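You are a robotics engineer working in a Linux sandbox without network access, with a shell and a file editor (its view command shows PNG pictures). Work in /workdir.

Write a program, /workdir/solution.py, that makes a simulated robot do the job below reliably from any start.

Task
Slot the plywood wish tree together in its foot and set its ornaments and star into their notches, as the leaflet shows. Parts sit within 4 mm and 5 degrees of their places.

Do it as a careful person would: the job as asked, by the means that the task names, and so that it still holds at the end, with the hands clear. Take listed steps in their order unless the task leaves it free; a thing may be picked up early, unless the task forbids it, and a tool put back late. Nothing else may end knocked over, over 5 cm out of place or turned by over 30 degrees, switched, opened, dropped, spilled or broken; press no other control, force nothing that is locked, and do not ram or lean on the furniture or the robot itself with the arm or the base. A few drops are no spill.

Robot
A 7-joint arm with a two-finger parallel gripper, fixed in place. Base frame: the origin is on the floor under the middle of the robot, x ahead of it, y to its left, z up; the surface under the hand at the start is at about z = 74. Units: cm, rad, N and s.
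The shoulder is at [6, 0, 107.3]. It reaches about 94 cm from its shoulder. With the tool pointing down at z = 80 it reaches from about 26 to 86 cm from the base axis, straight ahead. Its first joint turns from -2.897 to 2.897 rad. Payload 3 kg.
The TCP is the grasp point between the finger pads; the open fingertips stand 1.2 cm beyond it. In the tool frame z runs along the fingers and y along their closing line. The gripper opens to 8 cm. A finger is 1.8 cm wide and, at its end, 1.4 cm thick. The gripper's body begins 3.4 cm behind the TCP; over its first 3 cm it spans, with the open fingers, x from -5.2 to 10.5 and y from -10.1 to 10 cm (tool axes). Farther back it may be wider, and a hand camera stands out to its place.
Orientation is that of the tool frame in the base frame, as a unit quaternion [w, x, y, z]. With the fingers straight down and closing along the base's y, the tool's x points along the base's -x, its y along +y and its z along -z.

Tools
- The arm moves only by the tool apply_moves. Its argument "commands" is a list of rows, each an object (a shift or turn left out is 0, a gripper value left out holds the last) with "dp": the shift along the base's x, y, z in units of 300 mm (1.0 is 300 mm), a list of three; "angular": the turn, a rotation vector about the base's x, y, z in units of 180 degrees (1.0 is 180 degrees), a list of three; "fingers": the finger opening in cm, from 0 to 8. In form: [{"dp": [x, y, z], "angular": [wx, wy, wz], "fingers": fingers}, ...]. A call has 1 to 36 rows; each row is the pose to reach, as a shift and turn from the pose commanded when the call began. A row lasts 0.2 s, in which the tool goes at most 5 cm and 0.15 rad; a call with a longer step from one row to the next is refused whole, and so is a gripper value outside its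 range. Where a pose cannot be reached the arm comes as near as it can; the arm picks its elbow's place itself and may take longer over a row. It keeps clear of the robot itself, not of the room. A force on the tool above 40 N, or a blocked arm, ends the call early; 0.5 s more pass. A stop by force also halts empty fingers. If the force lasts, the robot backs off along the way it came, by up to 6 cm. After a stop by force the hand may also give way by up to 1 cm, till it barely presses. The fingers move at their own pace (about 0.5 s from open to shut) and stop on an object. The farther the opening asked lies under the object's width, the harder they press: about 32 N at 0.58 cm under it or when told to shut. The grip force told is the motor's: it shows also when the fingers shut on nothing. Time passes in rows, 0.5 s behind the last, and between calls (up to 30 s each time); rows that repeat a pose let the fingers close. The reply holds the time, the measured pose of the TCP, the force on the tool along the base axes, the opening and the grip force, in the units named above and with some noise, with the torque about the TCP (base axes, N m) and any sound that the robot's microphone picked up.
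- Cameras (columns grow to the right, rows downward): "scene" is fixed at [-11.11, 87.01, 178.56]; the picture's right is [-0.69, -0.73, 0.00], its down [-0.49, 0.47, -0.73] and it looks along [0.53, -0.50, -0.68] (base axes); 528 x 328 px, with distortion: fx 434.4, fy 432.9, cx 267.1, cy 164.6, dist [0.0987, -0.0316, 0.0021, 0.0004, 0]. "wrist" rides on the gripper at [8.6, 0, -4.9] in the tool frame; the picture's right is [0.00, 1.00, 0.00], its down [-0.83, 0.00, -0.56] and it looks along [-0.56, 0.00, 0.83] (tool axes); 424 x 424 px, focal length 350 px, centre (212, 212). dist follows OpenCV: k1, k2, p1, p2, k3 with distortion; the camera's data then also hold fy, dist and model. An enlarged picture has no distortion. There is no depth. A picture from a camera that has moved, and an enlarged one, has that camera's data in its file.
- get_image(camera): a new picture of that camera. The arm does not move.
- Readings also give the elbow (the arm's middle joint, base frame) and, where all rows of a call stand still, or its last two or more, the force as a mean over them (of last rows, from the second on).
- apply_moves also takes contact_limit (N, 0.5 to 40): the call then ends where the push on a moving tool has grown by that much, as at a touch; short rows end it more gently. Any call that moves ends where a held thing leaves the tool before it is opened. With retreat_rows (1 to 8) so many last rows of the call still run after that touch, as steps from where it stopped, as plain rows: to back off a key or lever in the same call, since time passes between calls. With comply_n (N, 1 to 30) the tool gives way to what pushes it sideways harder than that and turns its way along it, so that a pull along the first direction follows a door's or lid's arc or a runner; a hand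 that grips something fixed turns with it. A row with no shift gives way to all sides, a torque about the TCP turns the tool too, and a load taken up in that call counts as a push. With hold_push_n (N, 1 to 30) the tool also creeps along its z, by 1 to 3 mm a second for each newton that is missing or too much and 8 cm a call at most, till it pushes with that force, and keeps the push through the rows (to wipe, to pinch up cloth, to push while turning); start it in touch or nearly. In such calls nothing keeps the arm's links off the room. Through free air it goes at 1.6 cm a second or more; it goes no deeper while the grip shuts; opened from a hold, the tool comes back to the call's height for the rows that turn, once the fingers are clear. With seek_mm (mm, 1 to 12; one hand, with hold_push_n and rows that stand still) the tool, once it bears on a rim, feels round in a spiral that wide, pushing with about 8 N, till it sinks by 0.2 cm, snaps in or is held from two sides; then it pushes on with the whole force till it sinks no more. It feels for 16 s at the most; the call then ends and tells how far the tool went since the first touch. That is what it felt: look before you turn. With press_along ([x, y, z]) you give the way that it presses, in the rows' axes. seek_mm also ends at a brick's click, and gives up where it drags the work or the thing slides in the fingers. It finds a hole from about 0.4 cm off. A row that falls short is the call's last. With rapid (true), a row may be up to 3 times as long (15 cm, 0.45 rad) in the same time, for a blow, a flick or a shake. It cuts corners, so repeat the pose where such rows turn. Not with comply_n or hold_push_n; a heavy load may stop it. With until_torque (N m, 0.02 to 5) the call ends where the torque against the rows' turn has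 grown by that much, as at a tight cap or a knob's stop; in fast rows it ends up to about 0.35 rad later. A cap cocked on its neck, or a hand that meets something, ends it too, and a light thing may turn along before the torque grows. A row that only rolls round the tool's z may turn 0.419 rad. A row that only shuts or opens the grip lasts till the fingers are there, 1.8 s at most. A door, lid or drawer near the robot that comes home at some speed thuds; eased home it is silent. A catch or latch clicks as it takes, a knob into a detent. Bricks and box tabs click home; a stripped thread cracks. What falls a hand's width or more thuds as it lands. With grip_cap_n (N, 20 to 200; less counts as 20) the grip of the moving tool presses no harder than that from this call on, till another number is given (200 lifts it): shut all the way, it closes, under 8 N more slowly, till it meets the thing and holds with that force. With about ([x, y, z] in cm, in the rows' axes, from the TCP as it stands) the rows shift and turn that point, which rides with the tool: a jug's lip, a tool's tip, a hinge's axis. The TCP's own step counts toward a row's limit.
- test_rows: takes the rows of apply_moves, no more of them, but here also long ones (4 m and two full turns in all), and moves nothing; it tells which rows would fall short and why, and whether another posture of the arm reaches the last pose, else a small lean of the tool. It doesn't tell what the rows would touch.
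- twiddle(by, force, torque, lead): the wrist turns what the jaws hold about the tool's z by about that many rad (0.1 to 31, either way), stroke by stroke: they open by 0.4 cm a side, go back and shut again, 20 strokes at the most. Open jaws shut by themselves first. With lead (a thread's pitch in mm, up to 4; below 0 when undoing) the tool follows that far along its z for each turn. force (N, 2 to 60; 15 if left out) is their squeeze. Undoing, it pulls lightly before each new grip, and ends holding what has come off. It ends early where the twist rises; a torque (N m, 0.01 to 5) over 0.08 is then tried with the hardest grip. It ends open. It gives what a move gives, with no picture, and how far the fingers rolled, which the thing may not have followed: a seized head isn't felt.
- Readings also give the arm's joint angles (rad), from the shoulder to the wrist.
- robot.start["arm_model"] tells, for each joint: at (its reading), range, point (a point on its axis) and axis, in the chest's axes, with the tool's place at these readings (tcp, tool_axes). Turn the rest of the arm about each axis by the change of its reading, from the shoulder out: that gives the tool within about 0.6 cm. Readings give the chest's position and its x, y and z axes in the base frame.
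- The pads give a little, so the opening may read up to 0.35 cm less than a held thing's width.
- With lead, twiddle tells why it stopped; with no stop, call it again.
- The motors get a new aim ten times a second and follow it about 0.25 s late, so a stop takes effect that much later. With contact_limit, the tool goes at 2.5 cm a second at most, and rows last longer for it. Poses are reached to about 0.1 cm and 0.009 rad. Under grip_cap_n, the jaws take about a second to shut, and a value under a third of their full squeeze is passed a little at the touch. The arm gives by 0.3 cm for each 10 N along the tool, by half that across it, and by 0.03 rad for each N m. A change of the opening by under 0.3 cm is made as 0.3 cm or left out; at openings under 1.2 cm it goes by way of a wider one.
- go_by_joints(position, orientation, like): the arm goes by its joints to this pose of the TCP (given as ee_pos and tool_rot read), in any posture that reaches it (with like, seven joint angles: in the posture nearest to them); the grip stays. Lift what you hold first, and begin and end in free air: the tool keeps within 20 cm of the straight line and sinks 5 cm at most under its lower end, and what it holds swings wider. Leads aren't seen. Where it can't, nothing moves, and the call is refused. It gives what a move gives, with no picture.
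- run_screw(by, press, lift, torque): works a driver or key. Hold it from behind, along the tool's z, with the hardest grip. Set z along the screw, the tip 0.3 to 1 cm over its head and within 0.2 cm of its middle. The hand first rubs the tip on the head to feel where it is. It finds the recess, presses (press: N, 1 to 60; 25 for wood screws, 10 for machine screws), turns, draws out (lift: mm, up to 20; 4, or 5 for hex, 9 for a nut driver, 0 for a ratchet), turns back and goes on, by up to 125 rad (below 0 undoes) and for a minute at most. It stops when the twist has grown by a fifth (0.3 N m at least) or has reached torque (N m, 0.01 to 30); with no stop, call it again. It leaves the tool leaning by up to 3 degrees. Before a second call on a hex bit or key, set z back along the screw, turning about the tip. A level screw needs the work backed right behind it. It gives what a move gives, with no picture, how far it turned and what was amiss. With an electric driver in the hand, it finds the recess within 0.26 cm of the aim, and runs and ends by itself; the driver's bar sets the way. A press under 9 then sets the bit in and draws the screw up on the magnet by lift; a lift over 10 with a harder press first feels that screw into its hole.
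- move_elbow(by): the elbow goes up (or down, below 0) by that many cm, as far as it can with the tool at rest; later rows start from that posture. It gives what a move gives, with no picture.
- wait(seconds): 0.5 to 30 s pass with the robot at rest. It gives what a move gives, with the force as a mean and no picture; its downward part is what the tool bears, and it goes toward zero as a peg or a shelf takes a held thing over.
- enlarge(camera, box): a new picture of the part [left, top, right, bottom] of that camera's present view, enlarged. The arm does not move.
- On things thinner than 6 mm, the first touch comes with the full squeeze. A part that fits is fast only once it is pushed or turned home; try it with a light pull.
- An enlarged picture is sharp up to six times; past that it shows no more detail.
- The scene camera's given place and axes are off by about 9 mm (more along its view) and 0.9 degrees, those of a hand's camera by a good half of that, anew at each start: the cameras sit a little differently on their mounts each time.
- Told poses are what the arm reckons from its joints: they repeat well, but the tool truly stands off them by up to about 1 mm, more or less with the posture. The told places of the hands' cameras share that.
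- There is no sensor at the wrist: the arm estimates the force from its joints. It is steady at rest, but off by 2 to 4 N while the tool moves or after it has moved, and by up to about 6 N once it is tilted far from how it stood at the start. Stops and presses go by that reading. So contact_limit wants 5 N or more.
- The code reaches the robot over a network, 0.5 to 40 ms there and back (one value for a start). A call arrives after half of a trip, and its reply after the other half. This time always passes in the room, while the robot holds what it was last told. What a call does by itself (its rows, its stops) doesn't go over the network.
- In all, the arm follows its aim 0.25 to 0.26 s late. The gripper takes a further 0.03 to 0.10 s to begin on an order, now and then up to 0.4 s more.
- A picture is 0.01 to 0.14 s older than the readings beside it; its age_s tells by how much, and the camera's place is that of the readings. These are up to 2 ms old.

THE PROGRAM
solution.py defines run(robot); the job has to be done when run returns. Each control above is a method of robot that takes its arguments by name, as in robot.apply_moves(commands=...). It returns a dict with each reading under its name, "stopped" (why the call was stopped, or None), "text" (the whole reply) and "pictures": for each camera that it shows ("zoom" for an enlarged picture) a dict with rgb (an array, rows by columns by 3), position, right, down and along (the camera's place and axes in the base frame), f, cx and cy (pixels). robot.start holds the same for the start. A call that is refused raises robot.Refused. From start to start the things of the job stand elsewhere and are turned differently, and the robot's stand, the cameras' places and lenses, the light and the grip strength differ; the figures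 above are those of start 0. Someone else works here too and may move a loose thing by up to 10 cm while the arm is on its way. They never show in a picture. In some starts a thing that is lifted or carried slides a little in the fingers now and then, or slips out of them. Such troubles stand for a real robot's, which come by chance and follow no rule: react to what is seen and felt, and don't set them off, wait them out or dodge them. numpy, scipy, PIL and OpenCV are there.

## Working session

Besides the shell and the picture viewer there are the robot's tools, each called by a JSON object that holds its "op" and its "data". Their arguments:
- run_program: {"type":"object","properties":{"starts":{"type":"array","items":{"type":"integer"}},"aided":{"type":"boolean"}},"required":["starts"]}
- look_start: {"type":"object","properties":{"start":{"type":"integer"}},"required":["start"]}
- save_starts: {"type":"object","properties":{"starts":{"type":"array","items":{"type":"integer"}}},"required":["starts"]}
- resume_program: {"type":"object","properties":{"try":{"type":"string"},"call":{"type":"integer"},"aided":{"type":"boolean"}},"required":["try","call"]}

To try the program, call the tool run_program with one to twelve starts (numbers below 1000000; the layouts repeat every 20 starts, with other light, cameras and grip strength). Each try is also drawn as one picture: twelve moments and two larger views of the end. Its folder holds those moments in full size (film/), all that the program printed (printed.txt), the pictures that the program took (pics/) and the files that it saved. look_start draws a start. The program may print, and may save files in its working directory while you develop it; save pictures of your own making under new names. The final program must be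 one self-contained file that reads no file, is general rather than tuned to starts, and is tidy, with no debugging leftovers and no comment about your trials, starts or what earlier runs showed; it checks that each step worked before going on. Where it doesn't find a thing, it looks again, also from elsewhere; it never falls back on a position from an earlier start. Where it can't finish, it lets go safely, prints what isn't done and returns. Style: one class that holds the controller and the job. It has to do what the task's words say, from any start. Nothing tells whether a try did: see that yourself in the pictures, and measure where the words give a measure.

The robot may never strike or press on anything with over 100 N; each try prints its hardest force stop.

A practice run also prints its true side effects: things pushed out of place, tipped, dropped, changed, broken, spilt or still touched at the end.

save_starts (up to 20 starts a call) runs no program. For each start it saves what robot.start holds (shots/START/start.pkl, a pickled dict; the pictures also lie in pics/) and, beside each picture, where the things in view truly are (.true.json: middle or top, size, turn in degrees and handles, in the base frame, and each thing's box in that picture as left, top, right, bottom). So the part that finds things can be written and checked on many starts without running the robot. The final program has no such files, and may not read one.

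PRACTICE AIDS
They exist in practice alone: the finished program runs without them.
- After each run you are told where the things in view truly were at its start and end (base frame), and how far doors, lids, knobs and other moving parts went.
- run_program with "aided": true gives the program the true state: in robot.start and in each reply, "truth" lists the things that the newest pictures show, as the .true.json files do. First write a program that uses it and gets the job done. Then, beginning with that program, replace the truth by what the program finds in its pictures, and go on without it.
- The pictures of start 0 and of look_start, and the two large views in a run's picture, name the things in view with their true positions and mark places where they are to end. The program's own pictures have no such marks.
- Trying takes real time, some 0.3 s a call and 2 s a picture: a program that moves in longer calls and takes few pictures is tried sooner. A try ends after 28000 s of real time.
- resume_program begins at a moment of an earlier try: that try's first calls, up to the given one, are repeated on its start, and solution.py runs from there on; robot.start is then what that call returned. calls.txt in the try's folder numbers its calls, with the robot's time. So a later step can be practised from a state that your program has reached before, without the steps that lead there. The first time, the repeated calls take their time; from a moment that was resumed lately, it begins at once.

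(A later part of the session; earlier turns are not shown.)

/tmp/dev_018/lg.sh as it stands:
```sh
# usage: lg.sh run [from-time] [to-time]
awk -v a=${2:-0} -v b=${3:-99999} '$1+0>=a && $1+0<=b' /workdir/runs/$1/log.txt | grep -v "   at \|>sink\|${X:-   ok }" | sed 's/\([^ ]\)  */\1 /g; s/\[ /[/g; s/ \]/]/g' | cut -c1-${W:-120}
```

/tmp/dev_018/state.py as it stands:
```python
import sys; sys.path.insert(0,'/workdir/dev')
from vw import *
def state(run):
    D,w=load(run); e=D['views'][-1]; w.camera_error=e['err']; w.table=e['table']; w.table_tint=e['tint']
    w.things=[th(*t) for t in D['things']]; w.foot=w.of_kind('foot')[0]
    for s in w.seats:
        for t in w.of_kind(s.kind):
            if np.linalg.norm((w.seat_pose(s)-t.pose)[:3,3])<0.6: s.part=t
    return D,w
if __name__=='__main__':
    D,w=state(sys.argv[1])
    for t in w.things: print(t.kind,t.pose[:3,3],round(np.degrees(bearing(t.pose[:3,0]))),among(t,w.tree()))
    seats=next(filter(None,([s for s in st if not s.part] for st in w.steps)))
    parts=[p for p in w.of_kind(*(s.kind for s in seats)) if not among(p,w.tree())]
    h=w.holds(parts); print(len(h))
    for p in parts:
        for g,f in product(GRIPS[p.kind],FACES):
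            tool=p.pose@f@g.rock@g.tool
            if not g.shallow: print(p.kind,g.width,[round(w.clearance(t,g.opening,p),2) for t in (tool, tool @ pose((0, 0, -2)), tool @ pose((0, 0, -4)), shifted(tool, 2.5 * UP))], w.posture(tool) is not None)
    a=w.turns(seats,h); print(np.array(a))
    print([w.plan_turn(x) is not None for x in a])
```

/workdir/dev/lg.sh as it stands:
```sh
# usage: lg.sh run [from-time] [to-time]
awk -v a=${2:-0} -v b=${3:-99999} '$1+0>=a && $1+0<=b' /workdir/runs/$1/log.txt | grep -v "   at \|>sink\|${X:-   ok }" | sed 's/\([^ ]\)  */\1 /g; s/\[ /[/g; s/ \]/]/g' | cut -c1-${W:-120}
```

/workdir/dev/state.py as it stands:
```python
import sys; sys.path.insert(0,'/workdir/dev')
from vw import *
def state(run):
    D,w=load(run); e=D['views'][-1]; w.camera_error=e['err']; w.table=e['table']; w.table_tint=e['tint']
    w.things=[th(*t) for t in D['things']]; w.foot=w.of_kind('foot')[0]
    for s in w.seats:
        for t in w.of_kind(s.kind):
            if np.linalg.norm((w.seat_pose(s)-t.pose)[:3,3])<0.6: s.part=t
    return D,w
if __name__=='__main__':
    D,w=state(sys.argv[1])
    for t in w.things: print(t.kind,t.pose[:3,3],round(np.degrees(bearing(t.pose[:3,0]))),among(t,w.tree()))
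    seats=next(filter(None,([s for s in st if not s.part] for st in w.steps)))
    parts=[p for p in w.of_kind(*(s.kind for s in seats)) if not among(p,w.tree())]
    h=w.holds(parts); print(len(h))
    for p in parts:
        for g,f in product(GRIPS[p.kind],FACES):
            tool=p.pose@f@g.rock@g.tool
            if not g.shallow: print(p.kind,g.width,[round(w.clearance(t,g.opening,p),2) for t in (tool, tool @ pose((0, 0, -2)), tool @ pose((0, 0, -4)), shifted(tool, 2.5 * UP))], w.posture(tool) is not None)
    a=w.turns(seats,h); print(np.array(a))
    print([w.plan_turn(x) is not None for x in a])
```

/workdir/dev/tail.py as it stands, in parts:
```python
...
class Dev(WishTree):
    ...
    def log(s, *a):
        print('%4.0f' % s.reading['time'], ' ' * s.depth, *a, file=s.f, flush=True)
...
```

{"op": "run_program", "data": {"starts": [100,101,102,103,104,105,106,107,108,109,110,111]}}

```text
start 100: the program ran to its end; ended at 617 s after 492 calls; force stops 0; side effects: none; picture: runs/019_start100/film.png
truly, at the start (base frame, cm): tree foot middle [67.9, 20.7, 75.3], turned -4.0 degrees; light green tree panel middle [62.6, 51.1, 83.1], turned -70.0 degrees; dark green tree panel middle [64.0, -5.7, 84.9], turned -69.0 degrees; ball ornament middle [39.8, 40.1, 76.9], turned -52.0 degrees; bell ornament middle [43.9, 34.9, 76.9], turned -52.0 degrees; parcel ornament middle [48.0, 29.7, 76.9], turned -52.0 degrees; parcel ornament middle [52.8, 17.6, 76.9], turned -95.0 degrees; star ornament middle [52.2, 11.0, 77.4], turned -95.0 degrees; ball ornament middle [51.6, 4.4, 76.9], turned -95.0 degrees; bell ornament middle [50.9, -2.1, 76.9], turned -95.0 degrees; ornament holder middle [51.9, 7.7, 74.8], turned -95.0 degrees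; panel holder middle [64.0, -5.7, 75.2], turned -69.0 degrees; ornament holder middle [43.9, 34.9, 74.8], turned -52.0 degrees
truly, at the end (base frame, cm): tree foot middle [66.2, 20.7, 75.3], turned 129.0 degrees; light green tree panel middle [66.2, 20.7, 83.3], turned 129.0 degrees; dark green tree panel middle [66.2, 20.7, 85.1], turned 39.0 degrees; ball ornament middle [60.4, 27.9, 80.5], turned -141.0 degrees; bell ornament middle [59.1, 14.9, 80.5], turned -51.0 degrees; parcel ornament middle [69.7, 16.4, 86.2], turned 39.0 degrees; parcel ornament middle [62.6, 25.1, 86.2], turned -141.0 degrees; star ornament middle [66.2, 20.8, 94.9], turned -51.0 degrees; ball ornament middle [72.0, 13.6, 80.5], turned 39.0 degrees; bell ornament middle [73.3, 26.5, 80.5], turned 129.0 degrees
the tree is finished
filled li da be be ba ba pa pa st

start 101: the program ran to its end; ended at 535 s after 412 calls; force stops 0; side effects: none; picture: runs/019_start101/film.png
truly, at the start (base frame, cm): tree foot middle [52.7, 23.5, 75.3], turned 82.0 degrees; light green tree panel middle [72.8, 50.9, 83.1], turned -116.0 degrees; dark green tree panel middle [65.9, 8.3, 84.9], turned -88.0 degrees; ball ornament middle [59.7, 56.3, 76.9], turned -94.0 degrees; bell ornament middle [59.3, 49.7, 76.9], turned -94.0 degrees; parcel ornament middle [58.9, 43.2, 76.9], turned -94.0 degrees; parcel ornament middle [55.1, 9.3, 76.9], turned -99.0 degrees; star ornament middle [54.1, 2.7, 77.4], turned -99.0 degrees; ball ornament middle [53.0, -3.8, 76.9], turned -99.0 degrees; bell ornament middle [52.0, -10.3, 76.9], turned -99.0 degrees; ornament holder middle [53.6, -0.5, 74.8], turned -99.0 degrees; panel holder middle [65.9, 8.3, 75.2], turned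 -88.0 degrees
truly, at the end (base frame, cm): tree foot middle [52.6, 23.6, 75.3], turned 40.0 degrees; light green tree panel middle [52.5, 23.6, 83.3], turned -139.0 degrees; dark green tree panel middle [52.5, 23.7, 85.1], turned -50.0 degrees; ball ornament middle [45.6, 17.6, 80.5], turned -49.0 degrees; bell ornament middle [58.4, 16.6, 80.5], turned 40.0 degrees; parcel ornament middle [48.3, 20.0, 86.2], turned -49.0 degrees; parcel ornament middle [55.1, 9.3, 76.9], turned -99.0 degrees; star ornament middle [54.1, 2.7, 77.4], turned -99.0 degrees; ball ornament middle [59.5, 29.6, 80.5], turned 131.0 degrees; bell ornament middle [46.6, 30.7, 80.5], turned -140.0 degrees
setback: no part of this step can be taken to its place
setback: no part of this step can be taken to its place
setback: no part of this step can be taken to its place
setback: no part of this step can be taken to its place
setback: no part of this step can be taken to its place
setback: no part of this step can be taken to its place
not done: parcel, star
filled li da be be ba ba pa -- --

start 102: the program ran to its end; ended at 568 s after 460 calls; force stops 0; side effects: none; picture: runs/019_start102/film.png
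truly, at the start (base frame, cm): tree foot middle [71.5, 15.4, 75.3], turned 56.0 degrees; light green tree panel middle [68.4, 39.3, 83.1], turned -78.0 degrees; dark green tree panel middle [69.1, -4.6, 84.9], turned -128.0 degrees; ball ornament middle [50.9, 39.3, 76.9], turned -78.0 degrees; bell ornament middle [52.2, 32.8, 76.9], turned -78.0 degrees; parcel ornament middle [53.5, 26.3, 76.9], turned -78.0 degrees; parcel ornament middle [54.0, 12.5, 76.9], turned -89.0 degrees; star ornament middle [54.0, 5.9, 77.4], turned -89.0 degrees; ball ornament middle [54.1, -0.7, 76.9], turned -89.0 degrees; bell ornament middle [54.2, -7.3, 76.9], turned -89.0 degrees; ornament holder middle [54.1, 2.6, 74.8], turned -89.0 degrees
truly, at the end (base frame, cm): tree foot middle [71.9, 15.5, 75.3], turned -61.0 degrees; light green tree panel middle [71.9, 15.4, 83.3], turned 119.0 degrees; dark green tree panel middle [71.9, 15.4, 85.2], turned -151.0 degrees; ball ornament middle [67.5, 23.4, 80.5], turned -151.0 degrees; bell ornament middle [80.0, 19.8, 80.5], turned 119.0 degrees; parcel ornament middle [74.5, 10.5, 86.2], turned 29.0 degrees; parcel ornament middle [69.3, 20.3, 86.2], turned -152.0 degrees; star ornament middle [71.9, 15.4, 94.9], turned -61.0 degrees; ball ornament middle [76.3, 7.3, 80.5], turned 29.0 degrees; bell ornament middle [63.9, 11.0, 80.5], turned -61.0 degrees
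the tree is finished
filled li da be be ba ba pa pa st

start 103: the program ran to its end; ended at 730 s after 547 calls; force stops 0; side effects: none; picture: runs/019_start103/film.png
truly, at the start (base frame, cm): tree foot middle [70.3, 11.6, 75.3], turned -179.0 degrees; light green tree panel middle [65.8, 37.7, 83.1], turned -87.0 degrees; dark green tree panel middle [66.6, -11.5, 84.9], turned -93.0 degrees; ball ornament middle [55.8, 47.7, 76.9], turned -120.0 degrees; bell ornament middle [52.5, 42.0, 76.9], turned -120.0 degrees; parcel ornament middle [49.2, 36.3, 76.9], turned -120.0 degrees; parcel ornament middle [53.1, 18.6, 76.9], turned -101.0 degrees; star ornament middle [51.8, 12.1, 77.4], turned -101.0 degrees; ball ornament middle [50.5, 5.6, 76.9], turned -101.0 degrees; bell ornament middle [49.2, -0.8, 76.9], turned -101.0 degrees; ornament holder middle [51.2, 8.9, 74.8], turned -101.0 degrees; ornament holder middle [52.5, 42.0, 74.8], turned -120.0 degrees; panel holder middle [65.8, 37.7, 75.2], turned -87.0 degrees
truly, at the end (base frame, cm): tree foot middle [68.7, 11.7, 75.3], turned -46.0 degrees; light green tree panel middle [68.7, 11.7, 83.3], turned 133.0 degrees; dark green tree panel middle [68.6, 11.7, 85.1], turned 44.0 degrees; ball ornament middle [47.7, 55.2, 76.9], turned -120.0 degrees; bell ornament middle [48.5, 46.3, 74.3], turned 57.0 degrees; parcel ornament middle [40.8, 43.4, 76.9], turned -120.0 degrees; parcel ornament middle [53.1, 18.6, 76.9], turned -101.0 degrees; star ornament middle [51.8, 12.1, 77.4], turned -101.0 degrees; bell ornament middle [75.3, 18.1, 80.5], turned 134.0 degrees
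setback: the bell slipped out of the fingers
setback: the bell does not go in
setback: the fingers did not close on the bell as they should
setback: the ball is not where it was
setback: the fingers did not close on the bell as they should
setback: the ball is not where it was
setback: the fingers did not close on the bell as they should
setback: the ball is not where it was
not done: light, dark, bell, bell, ball, ball, parcel, parcel, star
filled li da -- be -- ba -- -- --

start 104: the program ran to its end; ended at 194 s after 136 calls; force stops 0; side effects: none; picture: runs/019_start104/film.png
truly, at the start (base frame, cm): tree foot middle [42.1, 67.0, 75.3], turned 37.0 degrees; light green tree panel middle [29.0, 85.0, 83.1], turned -56.0 degrees; dark green tree panel middle [57.7, 44.8, 84.9], turned -50.0 degrees; ball ornament middle [12.9, 67.3, 76.9], turned -41.0 degrees; bell ornament middle [17.9, 63.0, 76.9], turned -41.0 degrees; parcel ornament middle [22.9, 58.7, 76.9], turned -41.0 degrees; parcel ornament middle [35.7, 42.9, 76.9], turned -64.0 degrees; star ornament middle [38.6, 37.0, 77.4], turned -64.0 degrees; ball ornament middle [41.5, 31.0, 76.9], turned -64.0 degrees; bell ornament middle [44.3, 25.1, 76.9], turned -64.0 degrees; ornament holder middle [17.9, 63.0, 74.8], turned -41.0 degrees; ornament holder middle [40.0, 34.0, 74.8], turned -64.0 degrees
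truly, at the end (base frame, cm): tree foot middle [42.1, 67.0, 75.3], turned 37.0 degrees; light green tree panel middle [29.0, 85.0, 83.1], turned -56.0 degrees; dark green tree panel middle [57.7, 44.8, 84.9], turned -50.0 degrees; ball ornament middle [12.9, 67.3, 76.9], turned -41.0 degrees; bell ornament middle [17.9, 63.0, 76.9], turned -41.0 degrees; parcel ornament middle [22.9, 58.7, 76.9], turned -41.0 degrees; parcel ornament middle [35.7, 42.9, 76.9], turned -64.0 degrees; star ornament middle [38.6, 37.0, 77.4], turned -64.0 degrees; ball ornament middle [41.5, 31.0, 76.9], turned -64.0 degrees; bell ornament middle [44.3, 25.1, 76.9], turned -64.0 degrees
setback: found no place to look from
setback: found no place to look from
setback: found no place to look from
setback: found no place to look from
setback: found no place to look from
setback: found no place to look from
setback: found no place to look from
not done: light, dark, bell, bell, ball, ball, parcel, parcel, star
filled -- -- -- -- -- -- -- -- --

start 105: the program ran to its end; ended at 754 s after 570 calls; force stops 1, the hardest at 40 N; side effects: none; picture: runs/019_start105/film.png
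truly, at the start (base frame, cm): tree foot middle [71.7, 12.2, 75.3], turned 150.0 degrees; light green tree panel middle [72.1, 40.8, 83.1], turned -101.0 degrees; dark green tree panel middle [69.9, -17.5, 84.9], turned -124.0 degrees; ball ornament middle [51.1, 36.5, 76.9], turned -97.0 degrees; bell ornament middle [50.3, 29.9, 76.9], turned -97.0 degrees; parcel ornament middle [49.4, 23.4, 76.9], turned -97.0 degrees; parcel ornament middle [51.5, 11.8, 76.9], turned -88.0 degrees; star ornament middle [51.7, 5.2, 77.4], turned -88.0 degrees; ball ornament middle [51.9, -1.4, 76.9], turned -88.0 degrees; bell ornament middle [52.2, -8.0, 76.9], turned -88.0 degrees; ornament holder middle [51.8, 1.9, 74.8], turned -88.0 degrees; panel holder middle [69.9, -17.5, 75.2], turned -124.0 degrees
truly, at the end (base frame, cm): tree foot middle [71.6, 12.0, 75.3], turned -25.0 degrees; light green tree panel middle [71.5, 12.1, 83.3], turned 155.0 degrees; dark green tree panel middle [71.6, 12.1, 85.1], turned 64.0 degrees; ball ornament middle [79.8, 8.1, 80.5], turned 65.0 degrees; bell ornament middle [67.6, 3.8, 80.5], turned -25.0 degrees; parcel ornament middle [66.5, 14.4, 86.2], turned -115.0 degrees; parcel ornament middle [76.5, 9.6, 86.2], turned 65.0 degrees; star ornament middle [71.6, 12.1, 94.9], turned -26.0 degrees; ball ornament middle [63.2, 16.0, 80.5], turned -115.0 degrees; bell ornament middle [75.6, 20.4, 80.5], turned 154.0 degrees
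setback: the bell slipped out of the fingers
setback: stopped in row 1: the force on the tool passed its limit at 40 N (the readings are from after the stop); the commanded pose is now the measured one
the tree is finished
filled li da be be ba ba pa pa st

start 106: the program ran to its end; ended at 491 s after 379 calls; force stops 0; side effects: wt gift0 is still touched; picture: runs/019_start106/film.png
truly, at the start (base frame, cm): tree foot middle [50.4, 25.8, 75.3], turned -174.0 degrees; light green tree panel middle [66.3, 49.3, 83.1], turned -107.0 degrees; dark green tree panel middle [63.9, 4.2, 84.9], turned -75.0 degrees; ball ornament middle [54.9, 52.7, 76.9], turned -98.0 degrees; bell ornament middle [53.9, 46.2, 76.9], turned -98.0 degrees; parcel ornament middle [52.9, 39.7, 76.9], turned -98.0 degrees; parcel ornament middle [47.8, 10.3, 76.9], turned -94.0 degrees; star ornament middle [47.3, 3.7, 77.4], turned -94.0 degrees; ball ornament middle [46.8, -2.8, 76.9], turned -94.0 degrees; bell ornament middle [46.3, -9.4, 76.9], turned -94.0 degrees; ornament holder middle [47.1, 0.4, 74.8], turned -94.0 degrees; panel holder middle [63.9, 4.2, 75.2], turned -75.0 degrees
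truly, at the end (base frame, cm): tree foot middle [50.5, 25.9, 75.3], turned 143.0 degrees; dark green tree panel middle [50.5, 25.9, 85.1], turned -127.0 degrees; bell ornament middle [56.0, 33.3, 80.5], turned 143.0 degrees; parcel ornament middle [52.9, 39.7, 79.4], turned -99.0 degrees; ornament holder middle [53.9, 46.2, 74.8], turned -98.0 degrees; panel holder middle [66.3, 49.3, 75.2], turned -107.0 degrees; leaflet middle [86.5, 32.0, 87.3], turned -83.0 degrees; panel holder middle [63.8, 4.2, 75.2], turned -75.0 degrees; ornament holder middle [47.1, 0.4, 74.8], turned -94.0 degrees
setback: no way up into free air
setback: there is no place to put the parcel down
setback: there is no place to put the parcel down
setback: there is no place to put the parcel down
setback: there is no place to put the parcel down
setback: there is no place to put the parcel down
setback: there is no place to put the parcel down
setback: there is no place to put the parcel down
setback: there is no place to put the parcel down
setback: no way up into free air
not done: light, dark, bell, bell, ball, ball, parcel, parcel, star
filled li da be be ba ba -- -- --

start 107: the program ran to its end; ended at 677 s after 530 calls; force stops 0; side effects: none; picture: runs/019_start107/film.png
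truly, at the start (base frame, cm): tree foot middle [71.9, 33.2, 75.3], turned -85.0 degrees; light green tree panel middle [69.6, 58.3, 83.1], turned -71.0 degrees; dark green tree panel middle [70.6, -0.4, 84.9], turned -96.0 degrees; ball ornament middle [57.1, 56.7, 76.9], turned -89.0 degrees; bell ornament middle [57.2, 50.1, 76.9], turned -89.0 degrees; parcel ornament middle [57.3, 43.5, 76.9], turned -89.0 degrees; parcel ornament middle [41.6, 28.1, 76.9], turned -70.0 degrees; star ornament middle [43.8, 21.8, 77.4], turned -70.0 degrees; ball ornament middle [46.0, 15.6, 76.9], turned -70.0 degrees; bell ornament middle [48.2, 9.4, 76.9], turned -70.0 degrees; ornament holder middle [44.9, 18.7, 74.8], turned -70.0 degrees; ornament holder middle [57.2, 50.1, 74.8], turned -89.0 degrees
truly, at the end (base frame, cm): tree foot middle [70.4, 32.9, 75.3], turned 136.0 degrees; light green tree panel middle [70.4, 32.9, 83.3], turned 136.0 degrees; dark green tree panel middle [70.4, 32.9, 85.1], turned -134.0 degrees; ball ornament middle [63.9, 39.4, 80.5], turned -135.0 degrees; bell ornament middle [76.8, 39.6, 80.5], turned 136.0 degrees; parcel ornament middle [66.4, 36.9, 86.2], turned -134.0 degrees; parcel ornament middle [74.4, 29.0, 86.2], turned 45.0 degrees; star ornament middle [70.4, 33.0, 94.9], turned -45.0 degrees; ball ornament middle [76.9, 26.5, 80.5], turned 44.0 degrees; bell ornament middle [64.1, 26.3, 80.5], turned -44.0 degrees
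the tree is finished
filled li da be be ba ba pa pa st

start 108: the program ran to its end; ended at 1258 s after 888 calls; force stops 0; side effects: none; picture: runs/019_start108/film.png
truly, at the start (base frame, cm): tree foot middle [37.2, 64.7, 75.3], turned -33.0 degrees; light green tree panel middle [23.2, 82.5, 83.1], turned -15.0 degrees; dark green tree panel middle [55.3, 46.1, 84.9], turned -49.0 degrees; ball ornament middle [6.4, 76.5, 76.9], turned -39.0 degrees; bell ornament middle [11.5, 72.4, 76.9], turned -39.0 degrees; parcel ornament middle [16.6, 68.2, 76.9], turned -39.0 degrees; parcel ornament middle [39.9, 47.7, 76.9], turned -47.0 degrees; star ornament middle [44.4, 42.9, 77.4], turned -47.0 degrees; ball ornament middle [49.0, 38.1, 76.9], turned -47.0 degrees; bell ornament middle [53.5, 33.3, 76.9], turned -47.0 degrees; ornament holder middle [46.7, 40.5, 74.8], turned -47.0 degrees; panel holder middle [55.3, 46.1, 75.2], turned -49.0 degrees
truly, at the end (base frame, cm): tree foot middle [37.1, 64.9, 75.3], turned -34.0 degrees; light green tree panel middle [37.0, 64.9, 83.3], turned -34.0 degrees; dark green tree panel middle [37.0, 64.9, 85.2], turned 56.0 degrees; ball ornament middle [44.7, 59.9, 80.5], turned 56.0 degrees; bell ornament middle [42.2, 72.5, 80.6], turned 145.0 degrees; parcel ornament middle [32.3, 68.0, 86.2], turned -124.0 degrees; parcel ornament middle [46.2, 53.3, 74.3], turned -176.0 degrees; star ornament middle [46.0, 42.8, 77.4], turned -40.0 degrees; ball ornament middle [29.3, 70.0, 80.5], turned -124.0 degrees; bell ornament middle [31.8, 57.2, 80.6], turned -34.0 degrees
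setback: stopped in row 3: the held thing left the tool; the commanded pose is now the measured one
setback: the bell slipped out of the fingers
setback: the parcel slipped out of the fingers
setback: the parcel is not seen in the fingers
setback: the parcel is not where it was
setback: the parcel is not where it was
setback: the parcel is not where it was
setback: the parcel is not where it was
setback: the parcel is not where it was
not done: light, dark, bell, bell, ball, ball, parcel, parcel, star
filled li da be be ba ba -- pa --

start 109: the program ran to its end; ended at 201 s after 142 calls; force stops 0; side effects: none; picture: runs/019_start109/film.png
truly, at the start (base frame, cm): tree foot middle [45.6, 65.6, 75.3], turned -35.0 degrees; light green tree panel middle [32.9, 82.9, 83.1], turned -58.0 degrees; dark green tree panel middle [65.8, 47.0, 84.9], turned -69.0 degrees; ball ornament middle [18.3, 73.1, 76.9], turned -53.0 degrees; bell ornament middle [22.4, 67.9, 76.9], turned -53.0 degrees; parcel ornament middle [26.4, 62.6, 76.9], turned -53.0 degrees; parcel ornament middle [36.1, 44.8, 76.9], turned -44.0 degrees; star ornament middle [40.8, 40.2, 77.4], turned -44.0 degrees; ball ornament middle [45.6, 35.6, 76.9], turned -44.0 degrees; bell ornament middle [50.4, 31.0, 76.9], turned -44.0 degrees; ornament holder middle [43.2, 37.9, 74.8], turned -44.0 degrees; panel holder middle [65.8, 47.0, 75.2], turned -69.0 degrees
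truly, at the end (base frame, cm): tree foot middle [45.6, 65.6, 75.3], turned -35.0 degrees; light green tree panel middle [32.9, 82.9, 83.1], turned -58.0 degrees; dark green tree panel middle [65.8, 47.0, 84.9], turned -69.0 degrees; ball ornament middle [18.3, 73.1, 76.9], turned -53.0 degrees; bell ornament middle [22.4, 67.9, 76.9], turned -53.0 degrees; parcel ornament middle [26.4, 62.6, 76.9], turned -53.0 degrees; parcel ornament middle [36.1, 44.8, 76.9], turned -44.0 degrees; star ornament middle [40.8, 40.2, 77.4], turned -44.0 degrees; ball ornament middle [45.6, 35.6, 76.9], turned -44.0 degrees; bell ornament middle [50.4, 31.0, 76.9], turned -44.0 degrees
setback: found no place to look from
setback: found no place to look from
setback: found no place to look from
setback: found no place to look from
setback: found no place to look from
setback: found no place to look from
setback: found no place to look from
not done: light, dark, bell, bell, ball, ball, parcel, parcel, star
filled -- -- -- -- -- -- -- -- --

start 110: the program ran to its end; ended at 390 s after 312 calls; force stops 0; side effects: none; picture: runs/019_start110/film.png
truly, at the start (base frame, cm): tree foot middle [48.3, 61.7, 75.3], turned -42.0 degrees; light green tree panel middle [31.2, 82.0, 83.1], turned -35.0 degrees; dark green tree panel middle [63.9, 42.9, 84.9], turned -9.0 degrees; ball ornament middle [12.4, 66.0, 76.9], turned -24.0 degrees; bell ornament middle [18.4, 63.3, 76.9], turned -24.0 degrees; parcel ornament middle [24.4, 60.6, 76.9], turned -24.0 degrees; parcel ornament middle [36.5, 42.2, 76.9], turned -24.0 degrees; star ornament middle [42.5, 39.4, 77.4], turned -24.0 degrees; ball ornament middle [48.5, 36.7, 76.9], turned -24.0 degrees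; bell ornament middle [54.5, 34.0, 76.9], turned -24.0 degrees; ornament holder middle [18.4, 63.3, 74.8], turned -24.0 degrees; ornament holder middle [45.5, 38.1, 74.8], turned -24.0 degrees; panel holder middle [31.2, 82.0, 75.2], turned -35.0 degrees
truly, at the end (base frame, cm): tree foot middle [48.3, 61.9, 75.3], turned -15.0 degrees; light green tree panel middle [48.3, 61.9, 83.3], turned -15.0 degrees; dark green tree panel middle [48.3, 61.9, 85.2], turned 75.0 degrees; ball ornament middle [57.2, 59.4, 80.5], turned 74.0 degrees; bell ornament middle [46.0, 53.0, 80.5], turned -14.0 degrees; parcel ornament middle [24.5, 60.7, 76.9], turned -24.0 degrees; parcel ornament middle [36.5, 42.2, 76.9], turned -24.0 degrees; star ornament middle [42.5, 39.5, 77.4], turned -24.0 degrees; ball ornament middle [39.4, 64.2, 80.5], turned -105.0 degrees; bell ornament middle [44.1, 42.6, 75.1], turned -144.0 degrees
setback: the bell slipped out of the fingers
setback: no part of this step can be taken to its place
setback: no part of this step can be taken to its place
setback: no part of this step can be taken to its place
setback: no part of this step can be taken to its place
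setback: no part of this step can be taken to its place
setback: no part of this step can be taken to its place
not done: light, dark, bell, bell, ball, parcel, parcel, star
filled li da -- be ba ba -- -- --

start 111: the program ran to its end; ended at 779 s after 564 calls; force stops 0; side effects: none; picture: runs/019_start111/film.png
truly, at the start (base frame, cm): tree foot middle [50.6, 44.8, 75.3], turned 168.0 degrees; light green tree panel middle [62.0, 64.7, 83.1], turned -88.0 degrees; dark green tree panel middle [78.4, 19.0, 84.9], turned -87.0 degrees; ball ornament middle [51.8, 70.5, 76.9], turned -118.0 degrees; bell ornament middle [48.6, 64.7, 76.9], turned -118.0 degrees; parcel ornament middle [45.5, 58.9, 76.9], turned -118.0 degrees; parcel ornament middle [63.6, 31.0, 76.9], turned -117.0 degrees; star ornament middle [60.7, 25.1, 77.4], turned -117.0 degrees; ball ornament middle [57.7, 19.2, 76.9], turned -117.0 degrees; bell ornament middle [54.7, 13.3, 76.9], turned -117.0 degrees; ornament holder middle [48.6, 64.7, 74.8], turned -118.0 degrees
truly, at the end (base frame, cm): tree foot middle [50.5, 45.1, 75.3], turned 54.0 degrees; light green tree panel middle [50.5, 45.2, 83.3], turned -126.0 degrees; dark green tree panel middle [50.5, 45.1, 85.1], turned 144.0 degrees; ball ornament middle [45.2, 37.7, 80.5], turned -36.0 degrees; bell ornament middle [43.0, 50.5, 80.5], turned -125.0 degrees; parcel ornament middle [47.3, 40.6, 86.2], turned -36.0 degrees; parcel ornament middle [53.7, 49.7, 86.2], turned -36.0 degrees; star ornament middle [50.4, 45.1, 94.9], turned 55.0 degrees; ball ornament middle [55.8, 52.6, 80.5], turned 144.0 degrees; bell ornament middle [58.0, 39.8, 80.5], turned 54.0 degrees
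the tree is finished
filled li da be be ba ba pa pa st
```

```bash
cd /workdir; for s in 104 109; do echo == $s; W=110 sh dev/lg.sh 019_start$s 0 45 | tail -8; done; echo == 101; python3 dev/state.py 019_start101 | tail -12; echo == 106;  W=130 sh dev/lg.sh 019_start106 440 | tail -14
```

```text
== 104
  28 >survey
  34 detect foot v6 0.94 [41.76 66.22 76.5]
  43 detect leaflet v9 0.58 [60.65 76.58 87.79]
  43 detect light v7 0.72 [28.79 84.32 75.72]
  43 detect light v8 0.79 [29.1 84.32 76.01]
  43 detect dark v7 0.79 [58.17 44.72 75.32]
  43 detect dark v9 0.76 [57.78 44.98 75.16]
  43 >calibrate foot
== 109
  33 detect foot v6 1.00 [45.57 65.68 74.88]
  42 detect leaflet v7 0.88 [60.52 77.76 86.86]
  42 detect leaflet v9 0.63 [83.56 82.13 87.09]
  42 detect light v7 0.80 [32.72 82.68 74.48]
  42 detect light v8 0.75 [32.69 82.97 74.81]
  42 detect dark v7 0.84 [66. 47.39 74.58]
  42 detect dark v9 0.84 [65.91 47.19 74.37]
  42 >calibrate foot
== 101
parcel 3.4 [np.float64(-0.79), np.float64(-0.68), np.float64(-0.74), np.float64(-0.78)] True
parcel 3.4 [np.float64(-0.74), np.float64(-0.65), np.float64(0.02), np.float64(-0.62)] True
parcel 3.4 [np.float64(-0.72), np.float64(-0.76), np.float64(-0.64), np.float64(-0.72)] True
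parcel 3.4 [np.float64(-0.77), np.float64(-0.61), np.float64(-0.75), np.float64(-0.78)] True
parcel 3.4 [np.float64(-0.78), np.float64(-0.75), np.float64(-0.8), np.float64(-0.77)] False
parcel 3.4 [np.float64(-0.73), np.float64(-0.3), np.float64(0.95), np.float64(-0.72)] True
parcel 3.4 [np.float64(-0.79), np.float64(-0.68), np.float64(-0.74), np.float64(-0.78)] True
parcel 3.4 [np.float64(-0.74), np.float64(-0.65), np.float64(0.02), np.float64(-0.62)] True
parcel 3.4 [np.float64(-0.72), np.float64(-0.76), np.float64(-0.64), np.float64(-0.72)] True
parcel 3.4 [np.float64(-0.77), np.float64(-0.61), np.float64(-0.75), np.float64(-0.78)] True
[]
[]
== 106
 487 >put_down
 487 !! put_down there is no place to put the parcel down
 487 >put_down
 487 !! put_down there is no place to put the parcel down
 487 >put_down
 487 !! put_down there is no place to put the parcel down
 487 >put_down
 487 !! put_down there is no place to put the parcel down
 487 >put_down
 487 !! put_down there is no place to put the parcel down
 487 >put_down
 487 !! put_down there is no place to put the parcel down
 487 >unwind
 487 !! unwind no way up into free air
```

```bash
cd /workdir; echo == 103; W=110 sh dev/lg.sh 019_start103 150 520 | grep -v "check_seat\|>enter\|<enter" | head -70
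```

```text
== 103
 164 <sink x -0.03 z -0.02 yaw -0.001 h 0.00 aim [-0. -0.04]
 172 >pick bell w3.1/30 
 187 >insert bell
 189 !! insert the bell slipped out of the fingers
 189 >find_tree
 210 >search 
 214 detect bell v47 0.97 [55.04 39.67 75.22]
 214 >examine bell
 221 detect bell v48 0.99 [55.5 39.82 74.55]
 221 detect bell v49 0.98 [55.51 39.84 74.48]
 221 fit bell v48 0.99 [55.5 39.84 74.51] d0.92 r2.2
 221 >pick bell w0.8/18 
 228 fit bell v50 0.99 [49.18 -0.81 74.69] d0.34 r1.4
 236 >insert bell
 258 <sink x 0.07 z 0.04 yaw 0.002 h 0.90 aim [0. 0.]
 274 <sink x 0.02 z 0.08 yaw -0.004 h 0.87 aim [0. 0.]
 290 <sink x 0.02 z 0.13 yaw 0.004 h 0.87 aim [0. -0.1]
 306 <sink x 0.03 z 0.11 yaw 0.006 h 0.85 aim [-0. -0.14]
 322 <sink x -0.02 z 0.12 yaw -0.005 h 0.94 aim [0. -0.18]
 336 <sink x -0.01 z 0.04 yaw 0.001 h 0.98 aim [0. -0.22]
 339 !! enter the bell does not go in
 340 >put_down
 340 >insert bell
 360 <sink x 0.14 z -0.03 yaw -0.001 h 0.01 aim [0. 0.]
 365 >find_tree
 384 >pick bell w0.8/18 
 398 >insert bell
 420 <sink x 0.01 z 0.01 yaw 0.003 h 0.89 aim [0. 0.]
 438 <sink x -0.08 z 0.05 yaw -0.002 h 0.05 aim [0. 0.]
 438 fit bell v83 0.95 [70.34 2.5 78.38] d0.12 r3.7
 446 >pick ball w1.0/18 
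 462 >insert ball
 481 <sink x -0.06 z 0.01 yaw -0.000 h 0.07 aim [0. 0.]
 489 >turn_tree 2.36
```

```bash
cd /workdir; grep -v "   at " runs/019_start104/log.txt | sed -n '8,24p' | cut -c1-110; echo; W=110 sh dev/lg.sh 019_start106 455 488 | head -8; echo;  W=110 sh dev/lg.sh 019_start103 489 730 | grep -v "check_seat\|>enter\|<enter" | head -60; python3 dev/vw.py 019_start103 53 55 57 59 78 80 81 83
```

```text
  16   detect dark v3 0.77 [57.78 45.04 75.1 ]
  16   >calibrate foot
  24    fit foot v4 1.00 [41.83 66.66 76.29] d0.79 r0.3
  24      ok foot v4 1.00 [41.83 66.66 76.29] d0.00 r0.0
  24    fit foot v4 0.91 [41.83 66.66 76.29] d0.78 r0.3
  24      ok foot v4 0.91 [41.83 66.66 76.29] d0.00 r0.0
  28    fit foot v5 1.00 [42.24 66.4  76.13] d0.51 r0.5
  28      ok foot v5 1.00 [42.24 66.4  76.13] d0.00 r0.0
  28    fit foot v5 0.91 [42.24 66.4  76.13] d0.51 r0.5
  28      ok foot v5 0.91 [42.24 66.4  76.13] d0.00 r0.0
  28    !! calibrate found no place to look from
  28  >survey
  34   detect foot v6 0.94 [41.76 66.22 76.5 ]
  43   detect leaflet v9 0.58 [60.65 76.58 87.79]
  43   detect light v7 0.72 [28.79 84.32 75.72]
  43   detect light v8 0.79 [29.1  84.32 76.01]
  43   detect dark v7 0.79 [58.17 44.72 75.32]

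 457 >check_seat ball
 463 >check_seat ball
 474 fit foot+ v90 0.88 [50.54 25.9 75.18] d0.27 r0.1
 474 >pick parcel w3.4/18 
 487 fit parcel v93 0.60 [52.06 39.79 77.16] d0.09 r17.2
 487 fit parcel v95 0.61 [52.07 39.79 77.16] d0.12 r16.4
 487 fit parcel v97 0.60 [52.09 39.78 77.15] d0.11 r16.4
 487 >insert parcel

 489 >turn_tree 2.36
 525 fit foot+ v96 0.83 [68.5 11.77 75.31] d0.16 r2.9
 525 <turn_tree 1.0
 525 >pick bell w3.0/50 
 543 !! pick the fingers did not close on the bell as they should
 543 >search 
 556 detect bell v99 0.97 [52.37 42.92 75.89]
 556 >examine bell
 564 detect bell v100 0.62 [52.25 43.8 75.11]
 564 fit bell v100 0.59 [52.2 43.65 74.63] d1.29 r6.3
 564 fit bell v100 0.38 [52.16 43.68 75.34] d0.24 r2.0
 568 detect bell v102 0.92 [52.49 43.77 74.7]
 568 >examine bell
 578 fit bell v103 0.00 [53.22 43.85 73.] d2.04 r6.8
 583 detect bell v105 0.95 [51.52 43.03 75.78]
 583 >examine bell
 592 detect bell v106 0.56 [52.09 43.67 75.24]
 592 fit bell v106 0.97 [52.16 43.68 74.6] d1.30 r7.6
 592 fit bell v106 0.44 [52.17 43.8 74.81] d0.37 r6.4
 592 >pick ball w1.0/18 
 601 fit ball v108 0.00 [55.62 47.76 74.72] d0.00 r0.0
 601 !! pick the ball is not where it was
 601 >search 
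 610 detect short_rack v109 1.00 [48.42 44.93 75.02]
 610 >read_rack short_rack
 616 detect short_rack v110 0.83 [48.51 44.98 74.84]
 616 fit parcel v111 0.92 [43.71 39.87 74.8] d0.42 r1.8
 616 >pick bell w3.0/50 
 628 fit bell v112 0.60 [52.3 43.79 74.5] d0.21 r0.2
 639 !! pick the fingers did not close on the bell as they should
 639 >search 
 647 detect bell v113 0.96 [48.84 45.27 75.94]
 647 >examine bell
 654 fit bell v114 0.98 [49.37 45.87 74.38] d1.70 r2.1
 654 >pick ball w1.0/18 
 664 fit ball v116 0.00 [53.09 49.66 74.72] d0.00 r0.0
 664 !! pick the ball is not where it was
 664 >search 
 672 detect short_rack v117 0.99 [46.87 47.07 75.09]
 672 >read_rack short_rack
 678 detect short_rack v118 0.83 [46.95 47.17 74.85]
 678 fit parcel v119 0.88 [42.22 42.07 74.87] d0.40 r1.7
 678 >pick bell w3.0/50 
 700 !! pick the fingers did not close on the bell as they should
 700 >search 
 709 detect bell v121 0.97 [46.27 47.18 75.42]
 709 >examine bell
 716 detect bell v122 0.72 [46.58 47.59 74.8]
 716 detect bell v123 0.98 [46.12 47.51 75.75]
 716 fit bell v122 0.98 [46.59 47.62 74.54] d1.21 r5.3
 716 fit bell v122 0.38 [46.5 47.67 74.72] d0.21 r8.5
 716 fit bell v122 0.98 [46.59 47.62 74.55] d1.22 r4.7
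 716 >pick ball w1.0/18 
 725 fit ball v124 0.00 [51.55 51.79 74.75] d0.00 r0.0
 725 !! pick the ball is not where it was
 725 >unwind
```

View /workdir/dev/m.png

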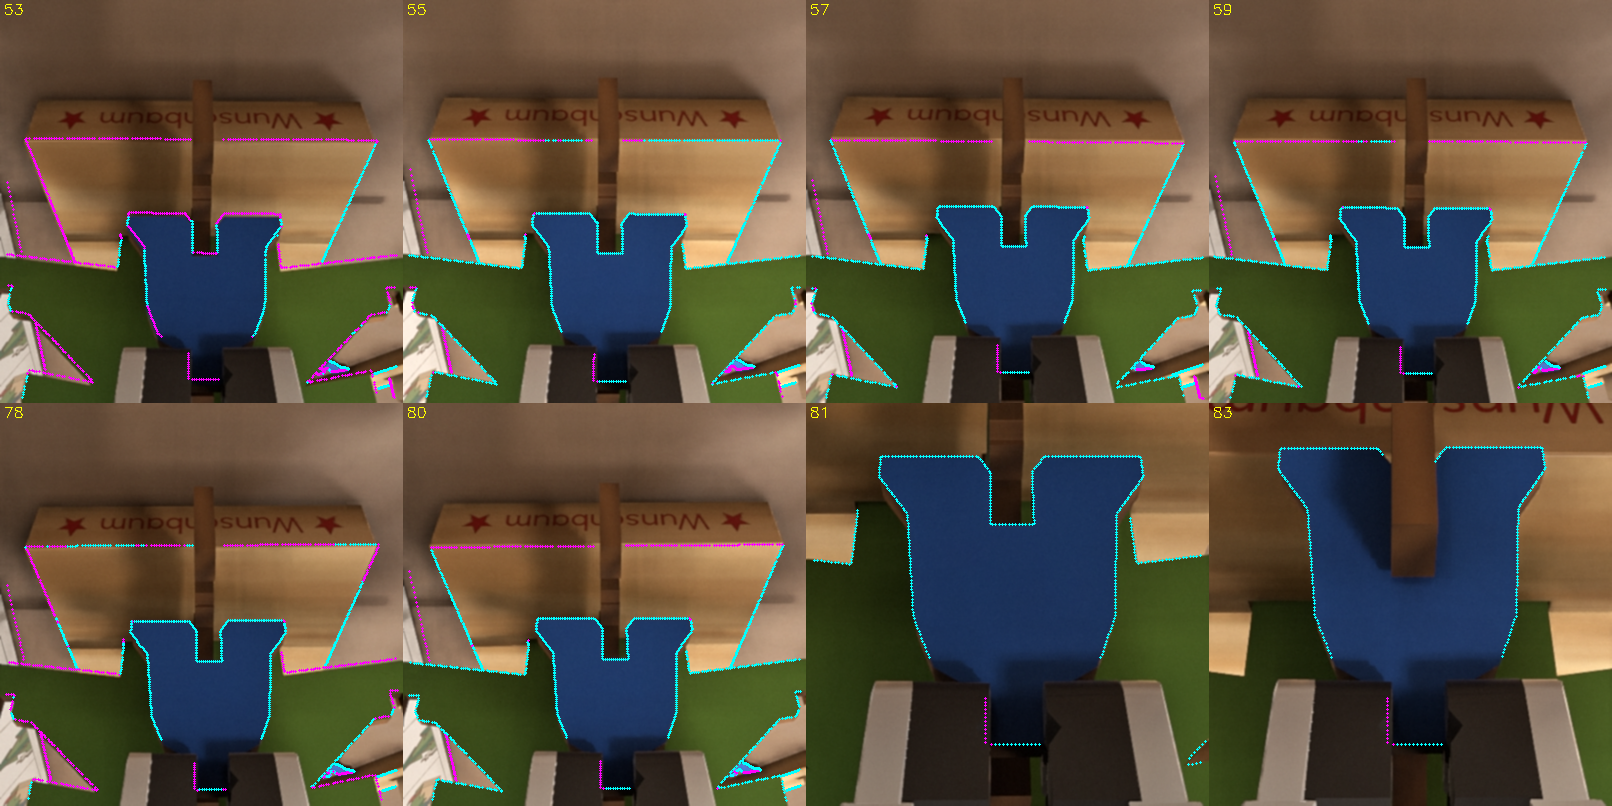

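```bash
cd /workdir; f(){ awk -v a=$2 -v b=$3 '$1+0>=a && $1+0<=b' runs/$1/log.txt | grep " at \|<sink" | sed 's/\([^ ]\)  */\1 /g; s/\[ /[/g' | cut -c1-100; }; f 019_start103 252 260; f 019_start103 286 290; f 019_start103 333 336; f 019_start103 430 441; grep -h "<sink" runs/019_*/log.txt | awk '{print $10}' | sort -n | awk '{b=sprintf("%.1f",$1); c[b]++} END{for(k in c) print k, c[k]}' | sort -n | tr '\n' ';'
```

```text
 252 at [70.49 2.35 85.53] e [0.05 0.03 0.02] [-2 -1 4] F [-0.1, -2.2, 4.3] w 0.68 
 253 at [70.48 2.38 85.29] e [0.04 0.06 0.03] [-2 -1 4] F [0.2, -2.7, 4.0] w 0.68 
 254 at [70.48 2.38 84.93] e [0.04 0.06 -0.08] [-2 -1 4] F [0.8, -1.7, 2.6] w 0.68 
 255 at [70.48 2.36 84.74] e [0.04 0.04 -0.02] [-2 -1 4] F [0.9, -1.3, 2.3] w 0.68 
 256 at [70.5 2.28 84.51] e [0.06 -0.04 0. ] [-2 -1 4] F [0.9, -2.4, 3.5] w 0.68 
 257 at [70.49 2.25 84.38] e [0.05 -0.07 0.12] [-5 -4 4] F [0.4, -2.4, 5.8] w 0.68 
 258 at [70.51 2.26 84.36] e [0.07 -0.06 0.35] [-5 -4 4] F [0.6, -2.7, 8.4] w 0.68 
 258 <sink x 0.07 z 0.04 yaw 0.002 h 0.90 aim [0. 0.]
 286 at [70.39 2.37 85.04] e [-0.03 -0.04 0.04] [-3 -2 0] F [0.4, -2.2, 0.2] w 0.68 
 287 at [70.4 2.37 84.78] e [-0.02 -0.04 0.03] [-3 -2 0] F [0.9, -2.4, 0.0] w 0.68 
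 288 at [70.42 2.33 84.59] e [-0. -0.08 0.09] [-4 -4 0] F [0.7, -3.2, 1.2] w 0.68 
 289 at [70.43 2.28 84.4 ] e [0.01 -0.13 0.15] [-4 -4 0] F [1.1, -4.3, 4.2] w 0.68 
 290 at [70.57 2.27 84.33] e [0.15 -0.14 0.33] [-4 -4 0] F [0.9, -4.4, 8.6] w 0.68 
 290 <sink x 0.02 z 0.13 yaw 0.004 h 0.87 aim [0. -0.1]
 333 at [70.43 2.54 85. ] e [-0.02 0.01 0.02] [-1 0 1] F [-0.2, -1.3, 1.8] w 0.68 
 334 at [70.43 2.52 84.76] e [-0.02 -0.01 0.03] [-1 0 1] F [0.2, -1.7, 1.9] w 0.68 
 335 at [70.43 2.48 84.48] e [-0.02 -0.05 0. ] [-1 0 1] F [-1.2, -3.2, 4.5] w 0.68 
 336 at [70.45 2.45 84.41] e [-0. -0.08 0.18] [-2 -1 1] F [-1.0, -3.0, 6.9] w 0.68 
 336 <sink x -0.01 z 0.04 yaw 0.001 h 0.98 aim [0. -0.22]
 430 at [70.41 2.33 85.22] e [0.02 0.04 -0.01] [2 -1 0] F [2.8, -1.8, 1.7] w 0.68 
 431 at [70.43 2.26 84.95] e [0.04 -0.03 -0.03] [2 -1 -3] F [2.2, -0.5, 1.2] w 0.68 
 432 at [70.45 2.25 84.74] e [0.06 -0.04 0.01] [2 -1 -3] F [1.6, -0.8, 1.0] w 0.68 
 433 at [70.43 2.25 84.52] e [0.04 -0.04 0.04] [0 -4 -4] F [1.2, -3.2, 3.0] w 0.68 
 434 at [70.43 2.18 84.3 ] e [0.04 -0.11 0.07] [0 -4 -4] F [2.6, -4.6, 4.3] w 0.68 
 436 at [70.35 2.3 83.98] e [-0.04 0.01 -0. ] [2 -1 0] F [1.9, -2.2, 0.8] w 0.68 
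 437 at [70.35 2.27 83.69] e [-0.04 -0.02 -0.04] [2 -1 -3] F [0.6, -1.7, 0.2] w 0.68 
 438 at [70.36 2.26 83.48] e [-0.03 -0.03 -0. ] [3 -2 -3] F [0.7, -1.5, 0.4] w 0.68 
 438 <sink x -0.08 z 0.05 yaw -0.002 h 0.05 aim [0. 0.]
 439 at [70.36 2.26 83.49] e [-0.03 -0.03 0.01] [3 -2 -3] F [0.6, -1.6, 0.6] w 0.68 
 440 at [70.36 2.26 83.49] e [-0.03 -0.03 0.01] [2 -1 -3] F [0.7, -1.1, 0.6] w 2.18 
-0.0 8;0.0 17;0.1 50;0.2 3;0.8 1;0.9 11;1.0 3;1.6 31;1.7 8;6.7 1;6.8 9;7.3 1;15.9 4;16.0 6;
```

```bash
cd /workdir; cat > dev/sinks.py <<'E'
import sys,re,glob
for f in sorted(sum((glob.glob(f'/workdir/runs/{p}*/log.txt') for p in sys.argv[1:]),[])):
    out=[]
    for l in open(f):
        t=l.split()
        if t[1]=='>pick': out.append('| '+t[2][:3]+t[3][1:])
        if t[1]=='>put_down': out.append('PD')
        if t[1]=='<sink':
            h=float(t[9]); out.append('.' if abs(h)<.3 or 15.5<h<16.3 or 6.4<h<7 else '%.1f'%h)
    print(f.split('/')[-2][-6:],' '.join(out))
E
python3 dev/sinks.py 019
```

```text
art100 | lig7.5/10 1.6 1.6 1.6 1.6 . | dar2.2/-0 . . 1.6 1.6 . | bel0.8/18 . | bal1.0/18 . | bel0.8/18 . | bal1.0/18 . | par3.4/25 . | par3.4/25 . | sta5.7/10 .
art101 | lig7.5/28 . | dar2.2/-0 . . 1.7 1.6 1.7 1.7 1.7 . | bel3.1/30 0.9 | bel0.8/18 . | bal4.2/36 . | bal1.0/18 . | par3.4/25 .
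art102 | lig7.5/10 1.7 . | dar2.2/-0 . . 1.6 1.6 . | bel3.1/30 . | bal4.2/36 . | bel0.8/18 . | bal1.0/18 . | par3.4/25 . | par3.4/25 . | sta5.7/10 .
art103 | lig7.5/10 1.6 . | dar2.2/-0 . . 1.6 . | bel3.1/30 | bel0.8/18 0.9 0.9 0.9 0.8 0.9 1.0 PD . | bel0.8/18 0.9 . | bal1.0/18 . | bel3.0/50 | bal1.0/18 | bel3.0/50 | bal1.0/18 | bel3.0/50 | bal1.0/18
art104 
art105 | lig7.5/10 1.6 . | dar2.2/-0 . . . | bel3.1/30 | bel0.8/18 | bel0.8/18 . | bal1.0/18 . | bal1.0/18 . | bel3.1/30 . | par3.4/18 . | par3.4/18 . | sta5.7/10 .
art106 | lig7.5/10 1.6 1.6 1.6 . | dar2.2/-0 . 7.3 . . | bel0.8/18 . | bal4.2/36 . | bal1.0/18 . | bel3.1/30 . | par3.4/18 PD PD PD PD PD PD PD PD
art107 | lig7.5/28 . | dar2.2/-0 . . 1.6 1.6 1.6 1.6 1.6 . | bel3.1/30 . | bal4.2/36 . | bel0.8/18 . | bal1.0/18 . | par3.4/25 . | par3.4/25 . | sta5.7/10 .
art108 | lig7.5/20 . | dar2.2/-0 . . 1.6 1.6 1.6 1.6 1.6 1.6 1.6 1.6 1.6 1.6 . | bel3.1/30 PD 0.9 0.9 . | bel3.1/30 | bel3.1/30 . | bal4.2/36 1.0 0.9 . | bel3.1/30 . | bal1.0/18 . | par3.4/25 | par3.4/25 . | par4.3/90 PD . | par3.4/50 . PD . | par3.4/50 | par3.4/50 | par3.4/50 | par3.4/50 | par3.4/50
art109 
art110 | lig7.5/20 . | dar2.2/-0 . . 1.6 1.7 . | bel3.1/30 | bel3.1/30 . | bal4.2/36 . | bal1.0/18 .
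art111 | lig7.5/28 1.7 1.7 . | dar2.2/-0 . . . | bel3.1/30 . | bal1.0/18 . | bal1.0/18 1.0 . | bel0.8/18 0.9 0.9 . | par3.4/25 . | par3.4/18 . | sta5.7/10 .
```

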